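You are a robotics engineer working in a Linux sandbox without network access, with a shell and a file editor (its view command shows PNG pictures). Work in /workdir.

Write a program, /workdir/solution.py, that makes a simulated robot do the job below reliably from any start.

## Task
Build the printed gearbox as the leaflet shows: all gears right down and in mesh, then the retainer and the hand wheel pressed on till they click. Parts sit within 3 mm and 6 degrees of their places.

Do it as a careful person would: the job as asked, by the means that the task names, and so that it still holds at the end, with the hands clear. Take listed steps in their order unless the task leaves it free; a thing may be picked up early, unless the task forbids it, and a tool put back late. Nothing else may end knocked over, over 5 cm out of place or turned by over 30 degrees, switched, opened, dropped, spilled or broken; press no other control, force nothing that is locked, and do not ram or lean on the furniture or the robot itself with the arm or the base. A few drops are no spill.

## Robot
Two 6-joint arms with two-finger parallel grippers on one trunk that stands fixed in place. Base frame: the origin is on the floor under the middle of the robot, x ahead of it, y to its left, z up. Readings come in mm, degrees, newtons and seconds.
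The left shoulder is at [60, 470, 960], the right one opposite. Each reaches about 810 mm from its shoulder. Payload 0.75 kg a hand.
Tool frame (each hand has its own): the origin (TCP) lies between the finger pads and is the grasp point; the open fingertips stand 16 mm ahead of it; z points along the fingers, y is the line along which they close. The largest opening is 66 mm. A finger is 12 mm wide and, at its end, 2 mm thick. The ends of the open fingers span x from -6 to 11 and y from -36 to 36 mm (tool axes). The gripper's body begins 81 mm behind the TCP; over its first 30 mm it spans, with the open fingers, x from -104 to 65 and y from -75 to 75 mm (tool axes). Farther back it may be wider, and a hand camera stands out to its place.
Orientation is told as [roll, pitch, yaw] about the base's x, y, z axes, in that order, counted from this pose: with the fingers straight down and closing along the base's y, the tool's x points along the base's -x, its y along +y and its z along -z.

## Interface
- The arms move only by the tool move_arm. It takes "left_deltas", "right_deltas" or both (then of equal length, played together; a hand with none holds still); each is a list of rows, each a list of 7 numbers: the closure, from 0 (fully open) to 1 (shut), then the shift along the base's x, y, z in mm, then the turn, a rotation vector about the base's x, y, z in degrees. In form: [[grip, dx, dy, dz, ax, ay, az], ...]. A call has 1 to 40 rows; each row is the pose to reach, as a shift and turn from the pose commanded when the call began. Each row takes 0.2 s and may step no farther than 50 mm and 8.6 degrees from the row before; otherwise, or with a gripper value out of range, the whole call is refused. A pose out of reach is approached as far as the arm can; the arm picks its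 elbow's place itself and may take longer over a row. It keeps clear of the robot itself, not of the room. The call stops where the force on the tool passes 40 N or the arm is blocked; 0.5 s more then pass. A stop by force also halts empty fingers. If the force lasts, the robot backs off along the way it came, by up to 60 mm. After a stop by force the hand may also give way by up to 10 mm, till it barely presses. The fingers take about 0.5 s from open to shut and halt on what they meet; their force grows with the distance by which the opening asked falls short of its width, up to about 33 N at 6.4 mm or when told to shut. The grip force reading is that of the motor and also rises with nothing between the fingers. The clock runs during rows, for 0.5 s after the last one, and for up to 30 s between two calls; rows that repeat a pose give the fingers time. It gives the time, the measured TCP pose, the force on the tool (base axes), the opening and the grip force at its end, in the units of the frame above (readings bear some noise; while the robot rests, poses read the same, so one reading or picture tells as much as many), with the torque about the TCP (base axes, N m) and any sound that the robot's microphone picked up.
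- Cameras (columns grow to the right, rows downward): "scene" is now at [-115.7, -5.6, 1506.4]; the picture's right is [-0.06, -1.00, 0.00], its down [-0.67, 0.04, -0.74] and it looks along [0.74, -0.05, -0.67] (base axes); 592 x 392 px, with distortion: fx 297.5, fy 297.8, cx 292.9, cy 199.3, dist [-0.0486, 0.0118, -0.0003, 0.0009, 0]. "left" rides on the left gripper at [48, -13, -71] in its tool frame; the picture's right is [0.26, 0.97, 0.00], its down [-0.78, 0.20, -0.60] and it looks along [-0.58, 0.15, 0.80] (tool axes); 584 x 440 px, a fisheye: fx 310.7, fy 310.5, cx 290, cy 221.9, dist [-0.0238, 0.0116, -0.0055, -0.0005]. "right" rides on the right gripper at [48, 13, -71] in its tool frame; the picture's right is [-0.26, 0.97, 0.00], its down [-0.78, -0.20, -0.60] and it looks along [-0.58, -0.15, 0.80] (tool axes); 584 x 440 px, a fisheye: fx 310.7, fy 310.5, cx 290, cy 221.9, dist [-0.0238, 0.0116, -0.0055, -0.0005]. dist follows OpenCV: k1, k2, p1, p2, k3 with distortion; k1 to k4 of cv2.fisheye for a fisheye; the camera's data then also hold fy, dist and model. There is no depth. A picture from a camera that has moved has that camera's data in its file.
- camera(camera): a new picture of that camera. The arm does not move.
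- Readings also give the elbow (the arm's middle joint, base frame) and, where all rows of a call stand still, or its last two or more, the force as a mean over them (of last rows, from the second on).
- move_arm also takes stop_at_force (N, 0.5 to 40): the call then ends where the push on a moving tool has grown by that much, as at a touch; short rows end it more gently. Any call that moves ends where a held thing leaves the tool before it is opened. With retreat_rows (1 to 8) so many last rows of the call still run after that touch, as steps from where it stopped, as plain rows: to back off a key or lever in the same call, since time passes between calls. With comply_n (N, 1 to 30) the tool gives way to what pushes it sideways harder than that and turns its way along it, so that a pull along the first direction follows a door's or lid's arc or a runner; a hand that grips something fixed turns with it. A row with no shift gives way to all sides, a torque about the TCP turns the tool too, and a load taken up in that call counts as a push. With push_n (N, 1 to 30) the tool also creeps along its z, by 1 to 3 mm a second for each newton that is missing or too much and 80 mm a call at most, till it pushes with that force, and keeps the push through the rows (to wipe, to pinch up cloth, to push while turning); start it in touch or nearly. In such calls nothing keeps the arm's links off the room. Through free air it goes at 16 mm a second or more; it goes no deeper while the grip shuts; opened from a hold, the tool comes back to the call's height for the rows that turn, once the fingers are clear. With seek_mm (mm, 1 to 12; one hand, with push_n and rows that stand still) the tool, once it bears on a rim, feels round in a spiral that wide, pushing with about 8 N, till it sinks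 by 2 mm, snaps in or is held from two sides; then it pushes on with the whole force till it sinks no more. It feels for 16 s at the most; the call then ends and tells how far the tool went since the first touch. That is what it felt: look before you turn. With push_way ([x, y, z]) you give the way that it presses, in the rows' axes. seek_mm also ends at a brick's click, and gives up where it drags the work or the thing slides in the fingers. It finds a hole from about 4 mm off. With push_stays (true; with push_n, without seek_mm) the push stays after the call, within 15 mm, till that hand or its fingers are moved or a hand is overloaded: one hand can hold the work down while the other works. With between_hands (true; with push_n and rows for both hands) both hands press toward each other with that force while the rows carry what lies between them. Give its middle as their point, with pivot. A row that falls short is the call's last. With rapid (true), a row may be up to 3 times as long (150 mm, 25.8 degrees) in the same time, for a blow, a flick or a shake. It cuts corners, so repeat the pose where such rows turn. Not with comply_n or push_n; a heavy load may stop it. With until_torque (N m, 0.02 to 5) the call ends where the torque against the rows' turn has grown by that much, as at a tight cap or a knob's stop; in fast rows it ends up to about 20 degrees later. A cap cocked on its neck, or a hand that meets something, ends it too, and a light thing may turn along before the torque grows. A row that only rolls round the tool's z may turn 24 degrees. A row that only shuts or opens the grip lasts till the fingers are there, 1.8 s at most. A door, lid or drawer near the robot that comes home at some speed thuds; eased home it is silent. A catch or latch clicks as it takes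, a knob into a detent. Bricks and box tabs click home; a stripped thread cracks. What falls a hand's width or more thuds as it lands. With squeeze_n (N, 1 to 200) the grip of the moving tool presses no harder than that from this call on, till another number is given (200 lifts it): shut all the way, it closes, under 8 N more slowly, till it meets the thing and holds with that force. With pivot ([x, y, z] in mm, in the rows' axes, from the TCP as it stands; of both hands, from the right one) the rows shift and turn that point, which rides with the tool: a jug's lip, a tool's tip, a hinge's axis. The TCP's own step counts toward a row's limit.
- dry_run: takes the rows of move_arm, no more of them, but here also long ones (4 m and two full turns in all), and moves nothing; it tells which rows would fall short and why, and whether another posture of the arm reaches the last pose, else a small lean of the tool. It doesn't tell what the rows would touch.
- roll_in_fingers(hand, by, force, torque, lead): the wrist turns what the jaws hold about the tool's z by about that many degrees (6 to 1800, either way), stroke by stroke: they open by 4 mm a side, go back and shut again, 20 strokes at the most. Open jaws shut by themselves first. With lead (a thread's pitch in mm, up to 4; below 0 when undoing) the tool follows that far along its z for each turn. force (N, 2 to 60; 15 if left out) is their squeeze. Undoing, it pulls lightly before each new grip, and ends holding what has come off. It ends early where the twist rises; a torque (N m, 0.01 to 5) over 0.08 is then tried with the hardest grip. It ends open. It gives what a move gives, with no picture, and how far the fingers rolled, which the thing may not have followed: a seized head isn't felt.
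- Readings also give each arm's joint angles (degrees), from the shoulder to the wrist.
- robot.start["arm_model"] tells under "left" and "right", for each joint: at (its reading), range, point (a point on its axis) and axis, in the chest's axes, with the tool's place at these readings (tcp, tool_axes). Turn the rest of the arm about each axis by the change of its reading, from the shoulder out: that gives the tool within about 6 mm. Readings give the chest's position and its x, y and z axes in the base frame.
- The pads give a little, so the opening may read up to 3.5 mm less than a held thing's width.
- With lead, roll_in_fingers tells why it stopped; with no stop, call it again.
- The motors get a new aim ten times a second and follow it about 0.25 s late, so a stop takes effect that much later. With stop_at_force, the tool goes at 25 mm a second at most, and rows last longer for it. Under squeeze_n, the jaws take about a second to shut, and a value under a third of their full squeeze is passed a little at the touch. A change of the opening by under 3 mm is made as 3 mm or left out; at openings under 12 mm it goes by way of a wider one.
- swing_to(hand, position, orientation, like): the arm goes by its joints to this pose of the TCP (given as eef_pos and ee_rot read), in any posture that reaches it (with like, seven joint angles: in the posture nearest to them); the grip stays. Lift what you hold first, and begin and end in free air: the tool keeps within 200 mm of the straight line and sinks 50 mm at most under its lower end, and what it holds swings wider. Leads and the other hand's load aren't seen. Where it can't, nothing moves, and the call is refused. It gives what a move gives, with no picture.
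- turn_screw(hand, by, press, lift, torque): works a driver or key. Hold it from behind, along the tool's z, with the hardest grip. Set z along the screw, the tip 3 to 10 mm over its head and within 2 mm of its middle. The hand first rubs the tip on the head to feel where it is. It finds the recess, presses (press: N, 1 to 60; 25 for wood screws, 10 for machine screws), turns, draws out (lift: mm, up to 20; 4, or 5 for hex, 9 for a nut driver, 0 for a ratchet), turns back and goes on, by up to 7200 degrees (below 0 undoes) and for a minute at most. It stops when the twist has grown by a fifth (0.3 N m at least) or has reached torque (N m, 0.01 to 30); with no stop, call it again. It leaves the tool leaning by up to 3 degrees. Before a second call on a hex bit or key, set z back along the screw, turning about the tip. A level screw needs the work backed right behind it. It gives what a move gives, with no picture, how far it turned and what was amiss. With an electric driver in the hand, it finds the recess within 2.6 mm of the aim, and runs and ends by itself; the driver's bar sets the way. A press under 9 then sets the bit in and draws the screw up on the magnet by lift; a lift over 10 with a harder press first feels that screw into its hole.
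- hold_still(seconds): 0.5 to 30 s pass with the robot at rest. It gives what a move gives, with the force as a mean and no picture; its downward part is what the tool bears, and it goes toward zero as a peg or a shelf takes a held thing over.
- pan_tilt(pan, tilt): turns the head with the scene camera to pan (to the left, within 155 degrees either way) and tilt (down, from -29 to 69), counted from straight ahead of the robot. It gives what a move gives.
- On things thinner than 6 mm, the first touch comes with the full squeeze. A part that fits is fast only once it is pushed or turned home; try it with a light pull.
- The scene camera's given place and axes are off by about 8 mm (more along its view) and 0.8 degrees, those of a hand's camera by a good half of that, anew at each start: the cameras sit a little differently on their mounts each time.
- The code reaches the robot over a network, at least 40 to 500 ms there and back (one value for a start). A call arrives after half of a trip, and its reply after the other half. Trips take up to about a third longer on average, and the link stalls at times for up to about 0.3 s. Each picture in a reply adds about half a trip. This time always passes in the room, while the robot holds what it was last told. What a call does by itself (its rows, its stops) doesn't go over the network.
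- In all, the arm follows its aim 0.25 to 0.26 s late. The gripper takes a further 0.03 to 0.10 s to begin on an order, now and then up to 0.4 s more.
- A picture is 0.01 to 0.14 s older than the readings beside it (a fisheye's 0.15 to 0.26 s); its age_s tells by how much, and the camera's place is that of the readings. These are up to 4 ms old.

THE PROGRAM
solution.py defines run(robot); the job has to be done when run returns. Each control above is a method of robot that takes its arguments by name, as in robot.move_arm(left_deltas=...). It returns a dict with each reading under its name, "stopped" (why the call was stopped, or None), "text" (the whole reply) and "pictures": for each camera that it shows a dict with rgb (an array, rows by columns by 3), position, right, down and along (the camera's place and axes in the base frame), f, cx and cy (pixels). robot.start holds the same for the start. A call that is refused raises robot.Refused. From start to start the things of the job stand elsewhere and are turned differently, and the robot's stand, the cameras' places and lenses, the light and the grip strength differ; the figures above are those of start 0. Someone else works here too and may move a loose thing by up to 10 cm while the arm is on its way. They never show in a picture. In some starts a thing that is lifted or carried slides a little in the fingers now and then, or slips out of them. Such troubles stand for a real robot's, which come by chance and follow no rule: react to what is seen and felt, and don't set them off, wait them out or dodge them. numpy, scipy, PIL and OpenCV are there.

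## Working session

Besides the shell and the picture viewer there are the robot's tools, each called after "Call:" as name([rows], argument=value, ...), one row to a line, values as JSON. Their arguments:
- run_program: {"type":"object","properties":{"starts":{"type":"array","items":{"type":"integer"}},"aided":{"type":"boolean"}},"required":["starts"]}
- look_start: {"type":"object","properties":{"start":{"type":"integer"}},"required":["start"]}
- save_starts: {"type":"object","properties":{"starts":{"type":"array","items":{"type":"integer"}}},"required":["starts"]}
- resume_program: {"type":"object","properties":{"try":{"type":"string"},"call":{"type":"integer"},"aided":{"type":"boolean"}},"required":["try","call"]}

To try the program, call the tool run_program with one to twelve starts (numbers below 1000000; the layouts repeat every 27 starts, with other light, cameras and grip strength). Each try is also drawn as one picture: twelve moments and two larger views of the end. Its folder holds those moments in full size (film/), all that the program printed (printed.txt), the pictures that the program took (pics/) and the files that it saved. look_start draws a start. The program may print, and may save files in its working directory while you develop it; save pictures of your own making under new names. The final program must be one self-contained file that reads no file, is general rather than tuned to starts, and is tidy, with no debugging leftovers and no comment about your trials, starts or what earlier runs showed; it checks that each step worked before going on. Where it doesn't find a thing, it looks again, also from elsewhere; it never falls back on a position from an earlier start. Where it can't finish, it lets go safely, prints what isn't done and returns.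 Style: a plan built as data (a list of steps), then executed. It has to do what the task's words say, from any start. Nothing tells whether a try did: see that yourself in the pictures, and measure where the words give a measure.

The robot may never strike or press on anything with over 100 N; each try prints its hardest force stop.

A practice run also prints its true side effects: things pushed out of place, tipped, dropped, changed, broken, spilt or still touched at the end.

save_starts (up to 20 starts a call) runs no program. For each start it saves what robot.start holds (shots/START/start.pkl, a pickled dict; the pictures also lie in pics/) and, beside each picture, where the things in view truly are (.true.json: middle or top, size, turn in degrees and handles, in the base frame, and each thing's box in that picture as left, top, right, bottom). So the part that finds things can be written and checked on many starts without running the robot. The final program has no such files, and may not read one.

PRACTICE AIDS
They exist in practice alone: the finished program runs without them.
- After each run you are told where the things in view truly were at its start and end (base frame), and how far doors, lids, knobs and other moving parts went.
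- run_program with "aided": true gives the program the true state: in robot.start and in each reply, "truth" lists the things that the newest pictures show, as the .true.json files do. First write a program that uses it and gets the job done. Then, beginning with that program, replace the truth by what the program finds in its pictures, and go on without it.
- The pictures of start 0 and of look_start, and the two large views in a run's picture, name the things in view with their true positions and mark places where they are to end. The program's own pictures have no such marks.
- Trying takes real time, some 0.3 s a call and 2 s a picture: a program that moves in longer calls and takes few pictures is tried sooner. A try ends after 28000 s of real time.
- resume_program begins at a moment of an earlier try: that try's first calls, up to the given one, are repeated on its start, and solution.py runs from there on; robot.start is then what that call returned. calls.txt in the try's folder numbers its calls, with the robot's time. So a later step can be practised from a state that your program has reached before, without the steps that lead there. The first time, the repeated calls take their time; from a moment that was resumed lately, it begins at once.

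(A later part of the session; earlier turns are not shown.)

```bash
cd /workdir && ls && cat mk.sh && wc -l src/*.py dev/trace.py && cat src/a_geom.py src/b_shape.py src/c_kit.py
```

```text
dev
mk.sh
pics
runs
shots
solution.py
src
start0
v
#!/bin/sh
cd /workdir; cat src/[a-z]_*.py > dev/lib.py; cp dev/lib.py solution.py; [ "$1" = final ] || cat dev/trace.py >> solution.py
   83 src/a_geom.py
  110 src/b_shape.py
   58 src/c_kit.py
  158 src/d_view.py
  115 src/e_find.py
  282 src/f_arm.py
  290 src/g_bench.py
  348 src/h_job.py
   63 dev/trace.py
 1507 total
import functools
import itertools
from dataclasses import dataclass

import cv2
import numpy as np
from scipy.optimize import least_squares
from scipy.spatial import ConvexHull, cKDTree
from scipy.spatial.transform import Rotation

# ---------------------------------------------------------------- geometry (mm, degrees)

UP = np.array([0.0, 0.0, 1.0])


def unit(v):
    return v / (np.linalg.norm(v, axis=-1, keepdims=True) + 1e-12)


def wrap(angle, period=360.0):
    return (angle + period / 2) % period - period / 2


def turn(x=0.0, y=0.0, z=0.0):
    """The rotation matrix of a rotation vector."""
    return cv2.Rodrigues(np.radians([x, y, z]))[0]


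def turn_vector(rot):
    return Rotation.from_matrix(rot).as_rotvec(degrees=True)


def frame(rot=None, at=(0.0, 0.0, 0.0)):
    pose = np.eye(4)
    if rot is not None:
        pose[:3, :3] = rot
    pose[:3, 3] = at
    return pose


def inverse(pose):
    return frame(pose[:3, :3].T, -pose[:3, :3].T @ pose[:3, 3])


def apply(pose, points):
    return points @ pose[:3, :3].T + pose[:3, 3]


def shifted(pose, by):
    return frame(at=by) @ pose


def spun(pose, angle):
    """The pose turned about its own z."""
    return pose @ frame(turn(z=angle))


def twist(step):
    """The pose of a shift and a rotation vector."""
    return frame(turn(*step[3:]), step[:3])


def untwist(pose):
    return np.r_[pose[:3, 3], turn_vector(pose[:3, :3])]


def bearing(v):
    return np.degrees(np.arctan2(v[1], v[0]))


def direction(angle):
    return np.array([np.cos(np.radians(angle)), np.sin(np.radians(angle)), 0.0])


def angle_between(a, b):
    return np.degrees(np.arccos(np.clip(unit(a) @ unit(b), -1, 1)))


def swing(a, b):
    """The least rotation that takes direction a to b."""
    return turn(*unit(np.cross(a, b)) * angle_between(a, b))


# ---------------------------------------------------------------- shapes


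def lathe(*profile, x=0.0):
    """Corners of a convex round solid, from its (radius, height) pairs."""
    count = 72 if profile[0][0] > 30 else 36
    a = np.arange(count) * 2 * np.pi / count
    return np.vstack([np.c_[x + r * np.cos(a), r * np.sin(a), np.full(count, z)] for r, z in profile])


def rod(radius, low, high, x=0.0):
    return lathe((radius, low), (radius, high), x=x)


def block(xs, ys, zs):
    return np.array(list(itertools.product(xs, ys, zs)), float)


def mirrored(*corners):
    """Corners of a solid that is the same on both sides of y = 0."""
    corners = np.array(corners, float)
    return np.vstack([corners, corners * [1, -1, 1]])


def around(count, *solids):
    return [s @ turn(z=360 * k / count).T for k in range(count) for s in solids]


class Shape:
    """Convex solids less convex holes: their edges to match in pictures, and voxels to cast rays at."""

    def __init__(self, solids, holes=(), added=(), period=360.0, spacing=1.0, cell=0.5):
        self.period, self.cell = period, cell
        hulls = [ConvexHull(s) for s in [*solids, *holes, *added]]
        self.planes = [np.unique(h.equations.round(6), axis=0) for h in hulls]
        self.boxes = [(h.min_bound - 0.01, h.max_bound + 0.01) for h in hulls]
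        self.adds = [True] * len(solids) + [False] * len(holes) + [True] * len(added)
        corners = np.vstack(solids)
        self.low, self.high = corners.min(0), corners.max(0)
        self.middle = (self.low + self.high) / 2 * [period == 360, period == 360, 1]
        self.radius = np.linalg.norm(corners - self.middle, axis=1).max()
        self.corners = corners[ConvexHull(corners).vertices]
        self._fill_voxels()
        self._trace_edges(hulls, spacing)

    def contains(self, points):
        inside = np.zeros(len(points), bool)
        for planes, (low, high), add in zip(self.planes, self.boxes, self.adds):
            near = np.flatnonzero(((points >= low) & (points <= high)).all(1))
            for part in np.array_split(near, len(near) // 20000 + 1):
                inside[part[(points[part] @ planes[:, :3].T + planes[:, 3]).max(1) < 0]] = add
        return inside

    def _fill_voxels(self):
        self.origin = self.low - 2 * self.cell
        self.voxels = np.zeros(np.ceil((self.high - self.origin) / self.cell).astype(int) + 2, bool)
        axes = [self.origin[i] + (np.arange(n) + 0.5) * self.cell for i, n in enumerate(self.voxels.shape)]
        for planes, (low, high), add in zip(self.planes, self.boxes, self.adds):
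            spans = tuple(slice(*np.searchsorted(a, [lo, hi])) for a, lo, hi in zip(axes, low, high))
            x, y, z = np.meshgrid(*[a[s] for a, s in zip(axes, spans)], indexing="ij", sparse=True)
            inside = np.ones(self.voxels[spans].shape, bool)
            for a, b, c, d in planes:
                inside &= a * x + b * y + d < -c * z
            self.voxels[spans][inside] = add
        inner = self.voxels.copy()
        for axis, step in itertools.product(range(3), (1, -1)):
            inner &= np.roll(self.voxels, step, axis)
        skin = self.origin + (np.argwhere(self.voxels & ~inner) + 0.5) * self.cell
        self.skin = skin[np.unique((skin // (4 * self.cell)).astype(int), axis=0, return_index=True)[1]]
        self.tree = cKDTree(self.skin)

    def _trace_edges(self, hulls, spacing):
        rows = []
        for hull in hulls:
            for face, (corners, others) in enumerate(zip(hull.simplices, hull.neighbors)):
                for k in np.flatnonzero(others > face):
                    n1, n2 = hull.equations[face, :3], hull.equations[others[k], :3]
                    if n1 @ n2 < 0.9999:
                        a, b = hull.points[np.delete(corners, k)]
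                        count = max(1, round(np.linalg.norm(b - a) / spacing))
                        rows += [np.r_[a + (b - a) * (i + 0.5) / count, unit(b - a), n1, n2] for i in range(count)]
        point, along, n1, n2 = np.split(np.array(rows), 4, axis=1)
        a = (np.arange(16) + 0.5) * np.pi / 8
        ring = n1[:, None] * np.cos(a)[:, None] + np.cross(along, n1)[:, None] * np.sin(a)[:, None]
        free = ~self.contains((point[:, None] + 0.25 * ring).reshape(-1, 3)).reshape(-1, 16)
        open_count = free.sum(1)
        sharp = (n1 * n2).sum(1) < 0.85
        outward = unit((ring * free[..., None]).sum(1))
        crease = sharp & (open_count > 1) & (open_count < 15) & (open_count != 8)
        limb = ~sharp & (np.abs(open_count - 8) <= 1) & ((outward * n1).sum(1) > 0.8)
        keep = crease | limb
        self.point, self.along, self.n1, self.n2 = point[keep], along[keep], n1[keep], n2[keep]
        self.outward, self.limb = outward[keep], limb[keep]

    def blocks(self, eye, rays, lengths):
        """Which rays from the eye meet the shape within their length (all in the shape's frame)."""
        with np.errstate(divide="ignore", invalid="ignore"):
            t1, t2 = (self.low - eye) / rays, (self.high - eye) / rays
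        enter = np.maximum(np.minimum(t1, t2).max(1), 0)
        leave = np.minimum(np.maximum(t1, t2).min(1), lengths)
        through = np.flatnonzero(leave > enter)
        hit = np.zeros(len(rays), bool)
        if len(through):
            span = (leave - enter)[through]
            t = enter[through, None] + span[:, None] * np.linspace(0, 1, int(span.max() / (2.4 * self.cell)) + 3)
            cell = [((eye[i] - self.origin[i] + rays[through, i, None] * t) / self.cell).astype(int) for i in range(3)]
            hit[through] = self.voxels[tuple(cell)].any(1)
        return hit


# ---------------------------------------------------------------- the kit

PLATE, PIN_CIRCLE, PIN_TOP, STUB_TOP, SHAFT_TOP = 6.0, 30.0, 38.4, 21.3, 56.7
BOARD_SIZE = np.array([250.0, 540.0, 10.0])


@dataclass(eq=False)
class Kind:
    """A kind of part. Its own heights count from its underside, seat and entries from that of the base."""

    name: str
    colour: str
    shape: Shape
    count: int = 1
    width: float = 0.0  # between the pads that hold it
    grip_floor: float = 0.0  # the fingertips stay above this
    grip_depth: float = 5.0  # how far level fingers would reach past its middle
    grip_radius: float = 0.0  # from its axis to the middle of the grip
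    seat: float = PLATE  # its height when it is home
    entries: tuple = ()  # its heights where, on the way down, it meets something that it has to fit
    clicks: bool = False


def gear():
    outline = [(11.5, 1.95), (15.1, 1.6), (17.0, 0.6)]
    tooth = mirrored(*[(x, y, z) for x, y in outline for z in (0, 9.6)], (11.5, 0, 12), (16.5, 0, 12))
    return [rod(12, 0, 12), *around(12, tooth)]


def pin(top, x=0.0):
    return lathe((3.9, PLATE), (3.9, top - 1), (2.9, top), x=x)


RING_TOOTH = mirrored(*[(x, y, z) for x, y in ((48.2, 1.8), (43, 0.6)) for z in (1.8, 14)], (48.2, 0, 0), (43, 0, 0))
WHEEL_RIB = mirrored(*[(x, y, z) for x, y in ((14.5, 2.9), (16.7, 1.05)) for z in (0, 11.1)])
RETAINER_ARM = [block((8, 54), (-6, 6), (10.2, 15.4)), rod(9.1, 9.8, 15.5, x=PIN_CIRCLE), block((48.5, 54), (-4.8, 4.8), (0, 10.2))]

BOARD = Shape([block(*np.outer(BOARD_SIZE, (-0.5, 0.5))[:2], (-BOARD_SIZE[2], 0))], spacing=6, cell=2)
BASE = Kind("base", "grey", Shape(
    [lathe((62, 0), (62, PLATE - 1), (61, PLATE)), pin(STUB_TOP), *around(3, pin(PIN_TOP, PIN_CIRCLE))], period=120, spacing=1.5))
SUN = Kind("sun gear", "yellow", Shape(
    [*gear(), rod(7.5, 12, 14), lathe((5.9, 14), (5.9, SHAFT_TOP - 1), (4.9, SHAFT_TOP))], period=30),
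    width=11.8, grip_floor=38, grip_depth=9, entries=(STUB_TOP,))
PLANET = Kind("planet gear", "teal", Shape(
    [*gear(), rod(7.8, 12, 21.8)], [rod(4.2, -1, 21.8)], period=30),
    count=3, width=15.6, grip_floor=13.8, entries=(PIN_TOP, PLATE + 12))
RING = Kind("ring gear", "orange", Shape(
    [rod(54, 0, 14)], [rod(48, 0, 14)], around(36, RING_TOOTH), period=10, spacing=2),
    width=11, grip_floor=3.5, grip_radius=48.5, entries=(PLATE + 12,))
RETAINER = Kind("retainer", "white", Shape(
    [rod(13, 9.5, 24.8), *around(3, *RETAINER_ARM)], [rod(6.35, 0, 24.8), *around(3, rod(4.2, 0, 15.5, x=PIN_CIRCLE))], period=120, spacing=1.5),
    width=26, grip_floor=17.2, seat=PLATE + 14, entries=(PLATE + SHAFT_TOP - 9.5, PIN_TOP - 9.8), clicks=True)
WHEEL = Kind("hand wheel", "black", Shape(
    [lathe((15.05, 0), (15.05, 16.2), (12.65, 18.6)), *around(12, WHEEL_RIB)], period=30),
    width=33, grip_floor=4, grip_depth=8, seat=PLATE + 41, entries=(PLATE + SHAFT_TOP,), clicks=True)
KINDS = [SUN, PLANET, RING, RETAINER, WHEEL]
```

```bash
cd /workdir && cat src/d_view.py src/e_find.py
```

```text
# ---------------------------------------------------------------- pictures


class View:
    """A picture, its lens and the pose of its camera."""

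    def __init__(self, picture, pose=None):
        self.rgb = np.asarray(picture["rgb"])[..., :3].astype(np.float32)
        self.focal = np.array([picture["f"], picture.get("fy", picture["f"])])
        self.centre = np.array([picture["cx"], picture["cy"]])
        self.dist = np.array(picture.get("dist", np.zeros(5)), float)
        self.fisheye = picture.get("model") == "fisheye"
        axes = np.array([picture[k] for k in ("right", "down", "along")], float).T
        self.pose = frame(Rotation.from_matrix(axes).as_matrix(), picture["position"]) if pose is None else pose
        self.size = np.array(self.rgb.shape[1::-1])
        self.smooth = cv2.GaussianBlur(self.rgb, (0, 0), 0.6)
        self.fingers, self.white = [], None

    def _bend(self, t):
        k, t2 = self.dist, t * t
        return 1 + t2 * (k[0] + t2 * (k[1] + t2 * (k[2] + t2 * k[3]) if self.fisheye else k[1] + t2 * k[4]))

    def project(self, local):
        """Pixels of points in the camera's frame."""
        r = np.hypot(local[..., 0], local[..., 1]) + 1e-9
        t = np.arctan2(r, local[..., 2]) if self.fisheye else r / np.maximum(local[..., 2], 1e-6)
        t = np.minimum(t, 1.5)
        return local[..., :2] * (t * self._bend(t) / r)[..., None] * self.focal + self.centre

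    def pixel(self, points):
        return self.project(apply(inverse(self.pose), points))

    def ray(self, pixels):
        """Directions, in the base frame, of the rays through these pixels."""
        m = (np.asarray(pixels, float) - self.centre) / self.focal
        t = r = np.linalg.norm(m, axis=-1, keepdims=True) + 1e-9
        for _ in range(8):
            t = r / self._bend(t)
        t = t if self.fisheye else np.arctan(t)
        return np.concatenate([m / r * np.sin(t), np.cos(t)], axis=-1) @ self.pose[:3, :3].T

    def on_level(self, pixels, height):
        rays = self.ray(pixels)
        return self.pose[:3, 3] + rays * (height - self.pose[2, 3]) / np.minimum(rays[..., 2:], -1e-3)

    def shows(self, pixels, border=3):
        inside = ((pixels > border) & (pixels < self.size - 1 - border)).all(-1)
        return inside & (np.linalg.norm((pixels - self.centre) / self.focal, axis=-1) < (1.0 if self.fisheye else 2))

    @staticmethod
    def sample(image, pixels):
        return cv2.remap(image, pixels.astype(np.float32), None, cv2.INTER_LINEAR, borderMode=cv2.BORDER_REPLICATE)

    def hidden(self, local, bodies):
        """Which of these points, in the camera's frame, lie behind one of the bodies."""
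        result = np.zeros(len(local), bool)
        for body in bodies:
            into = inverse(body.local(self))
            rays = local[~result] @ into[:3, :3].T
            lengths = np.linalg.norm(rays, axis=1)
            result[~result] = body.shape.blocks(into[:3, 3], rays / lengths[:, None], lengths - 1.0)
        return result


@dataclass(eq=False)
class Body:
    """A shape at a pose. With a doubt (shifts, turns along its own axes) its pose is open to fitting."""

    shape: Shape
    pose: np.ndarray
    doubt: tuple = None
    held: bool = False  # the pose is told in the camera's frame
    used: bool = True  # else it only hides what lies behind it
    match: float = 0.0  # the share of its edges in sight that the picture confirms
    seen: int = 0

    def local(self, view):
        return self.pose if self.held else inverse(view.pose) @ self.pose


def edges_in_sight(view, body, bodies, most=700):
    """Indices of the body's edge points that the camera can see."""
    shape, pose = body.shape, body.local(view)
    sight = shape.point - inverse(pose)[:3, 3]
    facing = (sight * shape.n1).sum(1) * (sight * shape.n2).sum(1)
    index = np.flatnonzero((~shape.limb | (facing < 0)) & (np.abs((unit(sight) * shape.along).sum(1)) < 0.95))
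    index = index[view.shows(view.project(apply(pose, shape.point[index])))]
    index = index[:: len(index) // (2 * most) + 1]
    lifted = apply(pose, shape.point[index] + 1.2 * shape.cell * shape.outward[index])
    return index[~view.hidden(lifted, [*view.fingers, *bodies])]


def edge_normals(view, pose, shape, index):
    points = apply(pose, shape.point[index])
    pixels = view.project(points)
    tangent = unit(view.project(points + 0.1 * shape.along[index] @ pose[:3, :3].T) - pixels)
    return points, pixels, tangent, tangent[:, ::-1] * [1, -1]


def nearest_edges(view, pixels, tangent, normal, reach):
    """How far along each normal the likeliest edge of the picture lies, and its strength from 0 to 1."""
    steps = np.arange(-np.ceil(2 * reach) - 2, np.ceil(2 * reach) + 2.5, 0.5)
    lines = pixels[:, None] + normal[:, None] * steps[:, None]
    colour = sum(view.sample(view.smooth, lines + k * tangent[:, None]) for k in (-1, 0, 1)) / 3
    change, mean = colour[:, 2:] - colour[:, :-2], colour[:, 1:-1] + 12
    level = np.sqrt(colour.mean((1, 2)) / 100 + 0.2)[:, None]
    shade = (change * unit(mean)).sum(2)
    tint = np.maximum((change**2).sum(2) - shade**2, 0)
    slope = np.sqrt(shade**2 + 4 * tint) / level
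    left, mid, right = slope[:, :-2], slope[:, 1:-1], slope[:, 2:]
    strength = mid**2 / (mid**2 + 9.0**2)
    merit = ((mid >= left) & (mid > right)) * strength * np.sqrt(np.sqrt(mid)) * np.exp(-0.5 * (steps[2:-2] / reach) ** 2)
    best = np.arange(len(pixels)), merit.argmax(1)
    between = 0.25 * (left - right)[best] / np.minimum((left - 2 * mid + right)[best], -1e-6)
    return steps[2:-2][best[1]] + np.clip(between, -0.25, 0.25), strength[best] * (merit[best] > 0)


def fit(view, bodies, doubt=None, reaches=(5, 4, 3, 2, 1.5, 1.5, 1.2, 1.2)):
    """Moves the doubtful bodies, and the camera if it has a doubt, till the bodies' edges match the picture."""
    used = [b for b in bodies if b.used]
    free = [(b, b.pose, np.array(b.doubt, float)) for b in used if b.doubt is not None]
    if doubt is not None:
        free.append((view, view.pose, np.array(doubt, float)))
    column = {id(thing): slice(6 * k, 6 * k + 6) for k, (thing, _, _) in enumerate(free)}
    for stage, reach in enumerate(reaches):
        if stage % 3 == 0:
            sight = {b: edges_in_sight(view, b, bodies) for b in used}
        rows, offsets, strengths = [], [], []
        for body, index in sight.items():
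            body.seen, body.match = len(index), 0.0
            if not len(index):
                continue
            pose = body.local(view)
            points, pixels, tangent, normal = edge_normals(view, pose, body.shape, index)
            offset, strength = nearest_edges(view, pixels, tangent, normal, reach)
            body.match = float(np.mean(strength * np.exp(-0.5 * (offset / 0.8) ** 2)))
            pull = np.stack([((view.project(points + 0.01 * e) - pixels) * normal).sum(1) * 100 for e in np.eye(3)], 1)
            row = np.zeros((len(index), 6 * len(free)))
            if id(body) in column:
                own = pull @ pose[:3, :3]
                row[:, column[id(body)]] = np.c_[own, np.radians(np.cross(body.shape.point[index], own))]
            if id(view) in column and not body.held:
                row[:, column[id(view)]] = -np.c_[pull, np.radians(np.cross(points, pull))]
            rows.append(row), offsets.append(offset), strengths.append(strength)
        if not rows or not free:
            return
        rows, offsets, strengths = np.vstack(rows), np.concatenate(offsets), np.concatenate(strengths)
        stiffness = np.concatenate([d**-2 for _, _, d in free])
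        moved = np.concatenate([untwist(inverse(start) @ thing.pose) for thing, start, _ in free])
        step = np.zeros(len(moved))
        for spread in (reach, 0.6 * reach, 0.4 * reach):
            weight = strengths / (1 + ((offsets - rows @ step) / spread) ** 2) ** 1.5 / max(1.5, reach) ** 2
            normal_matrix = rows.T @ (rows * weight[:, None]) + np.diag(stiffness)
            step = np.linalg.solve(normal_matrix, rows.T @ (weight * offsets) - stiffness * moved)
        for thing, _, _ in free:
            thing.pose = thing.pose @ twist(step[column[id(thing)]])


# ---------------------------------------------------------------- finding parts


def ramp(value, low, high):
    return np.clip((value - low) / (high - low), 0, 1)


def white_of(view):
    """The colour of the picture's light grey things."""
    pixels = view.smooth[::4, ::4].reshape(-1, 3)
    pixels = pixels[pixels.min(1) > 0.68 * pixels.max(1)]
    pixels = pixels[pixels.mean(1) >= min(90, np.median(pixels.mean(1)))]
    return np.median(pixels, axis=0)


def colour_maps(view, white):
    """For each colour of the kit, how much each pixel looks like it, from 0 to 1."""
    r, g, b = np.moveaxis(view.smooth / white + 0.03, 2, 0)
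    top = np.maximum(np.maximum(r, g), b)
    warmth = (r - b) / top
    plain = ramp(top - np.minimum(np.minimum(r, g), b), 0.30 * top + 0.01, 0.17 * top)
    return {
        "teal": ramp((g - r) / top, 0.15, 0.35) * ramp(top, 0.05, 0.1),
        "orange": ramp(g / r, 0.68, 0.58) * ramp(warmth, 0.45, 0.6) * ramp(top, 0.1, 0.2),
        "yellow": ramp((g - b) / top, 0.34, 0.48) * ramp(g / r, 0.56, 0.66) * ramp(g / r, 1.15, 1.0) * ramp(top, 0.1, 0.2),
        "black": np.maximum(ramp(top, 0.33, 0.22), plain * ramp(top, 0.62, 0.5)) * ramp((g - r) / top, 0.3, 0.15),
        "white": plain * ramp(top, 0.35, 0.55),
        "grey": plain * ramp(top, 0.25, 0.4),
    }


def attitudes(shape, upright_only=False):
    """Rotations in which a part may be at rest: upright, leaning, on its side or upside down."""
    spins = np.arange(0, shape.period, 7.5) if shape.period > 30 else [0]
    tilts = [] if upright_only else [14, 28, 180] if shape.radius > 45 else [14, 28, 42, 62, 82, 104, 125, 155, 180]
    result = [turn(z=spin) for spin in spins]
    for tilt in tilts:
        ways = np.linspace(0, 360, int(20 * np.sin(np.radians(tilt)) + 1.5), endpoint=False)
        result += [turn(*direction(way) * tilt) @ turn(z=spin) for way in ways for spin in spins]
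    return result


def match_outline(view, likeness, shape, centre, rotations, search):
    """The rotations with the place near the centre where the shape best covers its colour, best first."""
    eye = view.pose[:3, 3]
    far = np.linalg.norm(centre - eye)
    axes = swing(UP, centre - eye)
    scale, own, spare = 1.6, int(shape.radius / 1.6 * 1.25) + 4, int(search / 1.6)
    grid = np.arange(-own - spare, own + spare + 1) * scale
    patch = view.sample(likeness, view.pixel(centre + grid[None, :, None] * axes[:, 0] + grid[:, None, None] * axes[:, 1]))
    found = []
    for rot in rotations:
        local = (shape.skin - shape.middle) @ (rot.T @ axes)
        cells = np.clip(np.rint(local[:, :2] * far / (far + local[:, 2:]) / scale).astype(int), -own, own) + own
        inside = np.zeros((2 * own + 1, 2 * own + 1), np.float32)
        inside[cells[:, 1], cells[:, 0]] = 1
        inside = cv2.morphologyEx(inside, cv2.MORPH_CLOSE, np.ones((2, 2)), anchor=(0, 0))[:-1, :-1]
        inside = np.pad(inside, ((1, 0), (1, 0)))
        halo = cv2.dilate(inside, np.ones((7, 7))) - inside
        _, score, _, best = cv2.minMaxLoc(cv2.matchTemplate(patch, inside / inside.sum() - halo / halo.sum(), cv2.TM_CCORR))
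        found.append((score, rot, centre + axes[:, :2] @ (np.array(best) - spare) * scale))
    return sorted(found, key=lambda entry: -entry[0])


def colour_peaks(view, likeness, shape, level, near, within):
    """Places within reach of a point where a patch of the part's size stands out in its colour."""
    scale = 3.0
    grid = np.arange(-within - shape.radius, within + shape.radius, scale)
    points = np.stack(np.broadcast_arrays(near[0] + grid[None], near[1] + grid[:, None], level + shape.middle[2] / 2), -1)
    seen_from_above = view.sample(likeness, view.pixel(points))
    best = np.zeros_like(seen_from_above)
    for rot in attitudes(shape, True):
        own = int(shape.radius / scale) + 5
        cells = np.rint((shape.skin @ rot.T)[:, :2] / scale).astype(int) + own
        inside = np.zeros((2 * own + 1, 2 * own + 1), np.float32)
        inside[cells[:, 1], cells[:, 0]] = 1
        halo = cv2.dilate(inside, np.ones((9, 9))) - cv2.dilate(inside, np.ones((3, 3)))
        best = np.maximum(best, cv2.filter2D(seen_from_above, -1, inside / inside.sum() - halo / halo.sum()))
    peaks = (best == cv2.dilate(best, np.ones((13, 13)))) & (best > 0.25) & (np.linalg.norm(points[..., :2] - near[:2], axis=-1) < within)
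    return points[peaks][np.argsort(-best[peaks])]


def resting(view, shape, rot, middle, floor):
    """The pose, along the camera's ray through the part's middle, at which it rests on the floor."""
    eye, lowest = view.pose[:3, 3], ((shape.corners - shape.middle) @ rot.T)[:, 2].min()
    for _ in range(2):
        middle = eye + (middle - eye) * (floor(middle) - lowest - eye[2]) / min(middle[2] - eye[2], -1.0)
    return frame(rot, middle - rot @ shape.middle)


def identify(view, likeness, shape, centre, floor, others, upright_only=False):
    """The part near the centre with the pose that explains the picture best, and its score from 0 to 1."""
    rotations = attitudes(shape, upright_only)
    centre = apply(resting(view, shape, np.eye(3), centre, floor), shape.middle)
    outlines = match_outline(view, likeness, shape, centre, rotations, 18)
    if outlines[0][0] < 0.35:
        return None, 0.0
    tried = [next(entry for entry in outlines if entry[1][2, 2] > 0.999)]
    for entry in outlines:
        if len(tried) < 6 and entry[0] > outlines[0][0] - 0.1 and all(np.abs(entry[1] - other[1]).max() > 0.2 for other in tried):
            tried.append(entry)
    pixels_per_mm = view.focal[0] / np.linalg.norm(centre - view.pose[:3, 3])
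    reaches = np.maximum(np.array([2.5, 2, 1.5, 1, 0, 0]) * pixels_per_mm, 1.2)
    best, best_score = None, 0.0
    for score, rot, middle in tried:
        upright = rot[2, 2] > 0.999
        for spin in np.arange(3) * shape.period / 3 if shape.period <= 30 else [0]:
            body = Body(shape, spun(resting(view, shape, rot, middle, floor), spin), (6, 6, 6, *[1 if upright else 8] * 2, 8))
            fit(view, [body, *others], None, reaches)
            total = (body.match + 0.5 * score) / 1.2 + 0.03 * upright
            if total > best_score:
                best, best_score = body, total
    return best, best_score
```

```bash
cd /workdir && cat src/f_arm.py
```

```text
# ---------------------------------------------------------------- arms

UPPER_ARM, FOREARM, HAND = np.array([59.6, 0.0, 300.0]), 300.0, 199.7
FLANGE = np.array([[0, 0, 1.0], [0, 1, 0], [-1, 0, 0]])
FINGERS_DOWN = np.diag([-1.0, 1, -1])
JOINT_LOW = np.array([-120, -60, 24, -150, 12, -160.0])
JOINT_HIGH = np.array([120, 67, 150, 150, 118, 160.0])
SLACK = np.array([0.2, 1.9, 0.45, 0.15, 0.15, 0.15])  # how far an aim swings back before its joint follows
STIFFNESS = np.array([4.0, 5.2, 3.3, 2.0, 2.4, 1.0])  # N m for each degree that an aim leads its joint
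WIDEST = 66.0


class Trouble(Exception):
    """A step did not work out."""


def chain(q, shoulder):
    """The tool's pose at these joint angles, with each joint's axis and place."""
    links = [(2, q[0], 0), (1, q[1], UPPER_ARM), (1, q[2] - 90, [FOREARM, 0, 0]), (0, q[3], 0), (1, q[4], 0), (0, q[5], [HAND, 0, 0])]
    rot, at, axes, places = np.eye(3), shoulder, [], []
    for axis, angle, link in links:
        axes.append(rot[:, axis])
        places.append(at)
        rot = rot @ turn(*np.eye(3)[axis] * angle)
        at = at + rot @ (np.zeros(3) + link)
    return frame(rot @ FLANGE, at), np.array(axes), np.array(places)


def joints_for(poses, shoulder):
    """Joint angles that reach tool poses, with the elbow up and the wrist bent down."""
    x, y, z = np.moveaxis(poses[..., :3, 3] - HAND * poses[..., :3, 2] - shoulder, -1, 0)
    upper, far = np.linalg.norm(UPPER_ARM), np.sqrt(x * x + y * y + z * z)
    crank = np.arctan2(UPPER_ARM[0], UPPER_ARM[2])
    rise = np.arccos(np.clip((upper**2 + far**2 - FOREARM**2) / (2 * upper * far), -1, 1))
    bend = np.arccos(np.clip((upper**2 + FOREARM**2 - far**2) / (2 * upper * FOREARM), -1, 1))
    waist, lift, elbow = np.arctan2(y, x), np.arccos(z / far) - rise - crank, np.pi - bend + crank
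    forearm = Rotation.from_euler("ZY", np.stack([waist, lift + elbow - np.pi / 2], -1).reshape(-1, 2)).as_matrix()
    m = np.swapaxes(forearm.reshape(poses[..., :3, :3].shape), -1, -2) @ poses[..., :3, :3] @ FLANGE.T
    wrist = np.arctan2(m[..., 1, 0], -m[..., 2, 0]), np.arccos(np.clip(m[..., 0, 0], -1, 1)), np.arctan2(m[..., 0, 1], m[..., 0, 2])
    return np.degrees(np.stack([waist, lift, elbow, *wrist], -1))


def strain(q):
    """How awkward joint angles are: nothing in mid range, endless beyond the limits."""
    margin = np.minimum(q - JOINT_LOW, JOINT_HIGH - q)
    return np.where((margin > 0).all(-1), (np.maximum(1 - margin / 14, 0) ** 2).sum(-1) * 2, np.inf)


def jacobian(q, shoulder, point=None):
    """Shift of a point on the tool, and its turn, for one degree of each joint."""
    pose, axes, places = chain(q, shoulder)
    return np.c_[np.radians(np.cross(axes, (pose[:3, 3] if point is None else point) - places)), axes].T


def difference(to, start):
    return np.r_[to[:3, 3] - start[:3, 3], turn_vector(to[:3, :3] @ start[:3, :3].T)]


def leaning(heading, lean):
    """The tool's axes with the fingers leaning from straight down toward the heading."""
    return turn(z=heading) @ turn(y=-lean) @ FINGERS_DOWN


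class Motors:
    """One arm as its motors read it. Aims lead the joints by as much as weight and friction hold them back."""

    def __init__(self, robot, side):
        self.robot, self.side = robot, side
        self.shoulder = np.array(robot.start["chest position"]) + robot.start["arm_model"][side]["point"][1]
        self.signs = np.array([-1, 1, 1, -1, 1, -1]) if side == "left" else np.ones(6)
        self.read(robot.start)
        self.aim, self.way = self.q.copy(), np.ones(6)
        self.lead, self.slack = np.zeros(6), SLACK.copy()
        self.grip = float(np.clip(1 - self.opening / WIDEST, 0, 1))

    def read(self, reply):
        self.reply = reply
        self.opening = reply[f"{self.side}_opening"]
        self.force = np.array(reply[f"{self.side}_wrist_force"], float)
        q = np.delete(reply[f"{self.side}_joint angles"], 2) * self.signs
        rot = Rotation.from_euler("xyz", reply[f"{self.side}_ee_rot"], degrees=True).as_matrix() @ FINGERS_DOWN
        miss = difference(frame(rot, reply[f"{self.side}_eef_pos"]), chain(q, self.shoulder)[0])
        weight = np.array([0.3, 0.3, 0.3, 0.7, 0.7, 0.7])
        rows = jacobian(q, self.shoulder) * weight[:, None]
        self.q = q + np.linalg.solve(rows.T @ rows + np.eye(6), rows.T @ (miss * weight))

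    def swing(self, q):
        """Goes by the joints, through free air, after which the commanded pose is known exactly."""
        pose = chain(q, self.shoulder)[0]
        angles = Rotation.from_matrix(pose[:3, :3] @ FINGERS_DOWN).as_euler("xyz", degrees=True)
        way = np.sign(q - self.q)
        self.read(self.robot.swing_to(hand=self.side, position=pose[:3, 3].tolist(), orientation=angles.tolist(),
                                      like=np.insert(q * self.signs, 2, 0).tolist()))
        self.aim, self.way = q.copy(), way
        self.lead = self.aim - self.q - way * self.slack / 2

    def send(self, aims, grips=None):
        """Moves through these joint aims; tells whether it got through."""
        aims = self._paced(aims)
        grips = np.full(len(aims), self.grip) if grips is None else np.clip(grips, 0, 1)
        for k in range(0, len(aims), 40):
            start = chain(self.aim, self.shoulder)[0]
            rows = [[float(v) for v in (g, *difference(chain(a, self.shoulder)[0], start))] for a, g in zip(aims[k : k + 40], grips[k:])]
            self.read(self.robot.move_arm(**{f"{self.side}_deltas": rows}))
            self.aim, self.grip = np.array(aims[k : k + 40][-1]), rows[-1][0]
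            if self.reply["stopped"]:
                if "the measured one" in self.reply["text"]:
                    self.aim = self.q.copy()
                return False
        return True

    def _paced(self, aims):
        """Splits each step that is too long for one row."""
        paced = [self.aim]
        for aim in aims:
            last = paced[-1]
            gap = difference(chain(aim, self.shoulder)[0], chain(last, self.shoulder)[0])
            count = int(max(np.linalg.norm(gap[:3]) / 44, np.linalg.norm(gap[3:]) / 7.5)) + 1
            paced += [last + (aim - last) * (k + 1) / count for k in range(count)]
        return paced[1:]

    def follow(self, path, speed=30.0, free=True):
        """Moves through a list of joint angles at this many mm a row, and comes to rest."""
        aims, last, lag = [], self.q, self.aim - self.q
        before, way_before, moved = self.q, self.way, np.zeros(6, bool)
        for number, goal in enumerate(path):
            step = goal - last
            gap = difference(chain(goal, self.shoulder)[0], chain(last, self.shoulder)[0])
            count = int(max(np.linalg.norm(gap[:3]) / speed, np.abs(step).max() / 7, np.linalg.norm(gap[3:]) / 5.5)) + 1
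            shares = (np.arange(count) + 1) / count
            if number == len(path) - 1 and np.linalg.norm(gap[:3]) > 6:
                shares = np.r_[shares[:-1], 1 - 0.4 / count, 1 - 0.1 / count, 1]
            moves = np.abs(step) > 0.02
            self.way, moved = np.where(moves, np.sign(step), self.way), moved | moves
            lag = np.where(moves, self.lead + self.way * self.slack / 2, lag)
            aims += [last + step * share + lag for share in shares]
            last = goal
        if not self.send(aims + aims[-1:] * 2):
            return False
        if free:
            self._learn(moved, self.way != way_before, np.abs(last - before).max() < 4)
        return True

    def _learn(self, moved, turned_back, short):
        """A joint that has just moved lags by the edge of its slack."""
        surprise = (self.aim - self.q - self.lead - self.way * self.slack / 2) * moved
        surprise *= np.array([0.7, 0.9, 0.55, 0.45, 0.45, 0.45]) if short else np.array([0.9, 1, 0.85, 0.75, 0.75, 0.75])
        widen = turned_back * np.array([0.4, 0.8, 0.4, 0, 0, 0]) * (1 if short else 0.25)
        slack = np.clip(self.slack + widen * self.way * surprise, 0.5 * SLACK, 1.8 * SLACK)
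        self.lead += surprise - self.way * (slack - self.slack) / 2
        self.slack = slack

    def bear(self, force, point):
        """Changes the aims so that the tool presses at the point with this much more force."""
        torque = np.degrees(jacobian(self.q, self.shoulder, point)[:3].T @ force) / 1000
        return self.send([self.aim + torque / STIFFNESS * share for share in (0.5, 1, 1, 1)])

    def set_opening(self, width, rows=3):
        grips = np.linspace(1 - self.opening / WIDEST, 1 - width / WIDEST, rows + 1)[1:]
        return self.send([self.aim] * (rows + 2), np.r_[grips, grips[-1], grips[-1]])


# ---------------------------------------------------------------- hands

TIP = np.array([3.6, 0.0, 16.3])  # the middle of the fingertips, in the tool's frame
FINGER_OUTLINE = np.array([[(16.1, 17.2, -20), (8.6, 2.1, 16.3)], [(8.6, 0.1, 16.3), (-1.3, 0.1, 16.3)], [(-1.3, 0.1, 16.3), (-13.9, 3.5, -20)]])
FINGER_SOLIDS = [
    np.array([(x, y, 16.3) for x in (8.6, -1.3) for y in (0, 2.1)] + [(x, y, -35) for x in (19.2, -19.2) for y in (3.5, 23.4)]),
    block((-22, 27), (4, 27), (-62, -35)),
]
FINGERS = [Shape([solid * [1, sign, 1] for solid in FINGER_SOLIDS], spacing=50) for sign in (1, -1)]
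HAND_BODY = Shape([block((-25, 25), (-75, 75), (-111, -62)), block((-104, 25), (-45, 45), (-150, -100)),
                   mirrored((25, 36, -64), (56, 36, -64), (68, 36, -82), (68, 36, -115), (25, 36, -115))], spacing=50, cell=2)


@functools.cache
def hand_cloud(opening):
    """Points on the hand, in the tool's frame, and the margin that each needs."""
    fingers = [f.skin[(f.skin[:, 2] > -25) | (np.arange(len(f.skin)) % 3 == 0)] + [0, sign * opening / 2, 0] for f, sign in zip(FINGERS, (1, -1))]
    points = np.vstack([*fingers, HAND_BODY.skin])
    return points, np.interp(points[:, 2], [-70, -20], [5, 0])


def fit_mount(view, opening):
    """The camera's pose in the tool's frame, from the outline of the fingers, and how sharply that shows."""
    ends = np.vstack([(FINGER_OUTLINE + [0, opening / 2, 0]) * [1, sign, 1] for sign in (1, -1)])
    points = ends[:, :1] + (ends[:, 1:] - ends[:, :1]) * np.linspace(0.1, 0.9, 12)[:, None]
    pixels = view.pixel(points)
    tangent = unit(pixels[:, -1:] - pixels[:, :1]) + 0 * pixels
    normal = tangent[..., ::-1] * [1, -1]
    normal *= np.sign(((pixels - pixels.reshape(2, -1, 2).mean(1).repeat(3, 0)[:, None]) * normal).sum(-1, keepdims=True))
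    shade = np.log(cv2.GaussianBlur(view.rgb.max(2), (0, 0), 1.2) + 8)
    shifts = block(*[np.arange(-15, 15.1, 1.0)] * 3)
    tried, step = view.pixel(points[:, ::3].reshape(-1, 3) - shifts[:, None]), 2.5 * normal[:, ::3].reshape(-1, 2)
    contrast = np.minimum(view.sample(shade, tried + step) - view.sample(shade, tried - step), 0.7).mean(1)
    points, tangent, normal = points.reshape(-1, 3), tangent.reshape(-1, 2), normal.reshape(-1, 2)

    def mount(x):
        return shifted(view.pose, x[:3]) @ frame(turn(*x[3:]))

    def project(x):
        return view.project(apply(inverse(mount(x)), points))

    x = np.r_[shifts[contrast.argmax()], 0, 0, 0]
    for reach in (4, 2, 1.5):
        offset, strength = nearest_edges(view, project(x), tangent, normal, reach)
        target = project(x) + normal * offset[:, None]
        x = least_squares(lambda x: np.r_[((project(x) - target) * normal).sum(1) * strength / 0.3, x / [6, 6, 6, 0.5, 0.5, 0.5]], x, loss="soft_l1").x
    return mount(x), float(np.mean(strength * (np.abs(offset) < 0.8)))


class Hand(Motors):
    """An arm as it truly stands, with its camera and what it holds."""

    def __init__(self, robot, side):
        super().__init__(robot, side)
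        self.outward = 1 if side == "left" else -1
        self.mount = inverse(chain(self.q, self.shoulder)[0]) @ View(robot.start["pictures"][side]).pose
        self.offsets = np.zeros(6)  # true joint angles less their readings
        self.drift = np.eye(4)  # what the last sight of the base added to that
        self.white = None
        self.part, self.hold = None, None  # the held part and its pose in the tool's frame

    def tool_at(self, q):
        return self.drift @ chain(q + self.offsets, self.shoulder)[0]

    @property
    def tool(self):
        return self.tool_at(self.q)

    def solve(self, poses):
        return joints_for(inverse(self.drift) @ poses, self.shoulder) - self.offsets

    def fingers(self):
        poses = [inverse(self.mount) @ frame(at=[0, sign * self.opening / 2, 0]) for sign in (1, -1)]
        return [Body(shape, pose, held=True) for shape, pose in zip(FINGERS, poses)]

    def look(self):
        view = View(self.robot.camera(camera=self.side)["pictures"][self.side], self.tool @ self.mount)
        view.fingers = self.fingers()
        if self.white is None:
            self.white = white_of(view)
        view.white = self.white
        return view

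    def aiming(self, point, far, heading, lean):
        """The tool pose from which the camera sees the point clear of the fingers, this far away."""
        rot = leaning(heading, lean)
        return frame(rot, point - rot @ (self.mount[:3, 3] + far * self.mount[:3, :3] @ unit(np.array([0, -0.36, 1]))))

    def move(self, pose, speed=12.0, free=True):
        """Goes straight to the pose."""
        start = self.tool
        gap = difference(pose, start)
        count = int(np.linalg.norm(gap[:3]) / 25) + 1
        poses = np.array([frame(turn(*gap[3:] * share) @ start[:3, :3], start[:3, 3] + gap[:3] * share) for share in (np.arange(count) + 1) / count])
        path = self.solve(poses)
        if np.abs(np.diff(np.vstack([self.q, path]), axis=0)).max() > 60 or path[:, 2].min() < 16 or path[:, 4].min() < 4:
            raise Trouble(f"the {self.side} arm can't reach")
        return self.follow(list(path), speed, free)

    def nudge(self, pose, point, speed=4.0, free=True):
        """A short move that brings the point right, and spares the shoulder a change of direction."""
        gap = difference(pose, self.tool)
        if np.linalg.norm(gap[:3]) > 15 or np.linalg.norm(gap[3:]) > 4:
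            return self.move(pose, 2 * speed, free)
        gap[:3] = apply(pose @ inverse(self.tool), point) - point
        rows = jacobian(self.q + self.offsets, self.shoulder, apply(inverse(self.drift), point))

        def step(weight, effort):
            weighted = rows * np.array(weight)[:, None]
            return np.linalg.solve(weighted.T @ weighted + np.diag(effort), weighted.T @ (gap * weight))

        change = step([3, 3, 2, 2, 2, 2], [0.02] * 6)
        if change[1] * self.way[1] < 0:
            spared = step([3, 3, 0.6, 1.5, 1.5, 1], [0.02, 1e6, 0.02, 0.02, 0.02, 0.02])
            miss = rows @ spared - gap
            if np.abs(miss[:2]).max() < 0.25 and abs(miss[2]) < 1.2 and np.abs(miss[3:]).max() < 0.7:
                change = spared
        return self.follow([self.q + change], speed, free)
```

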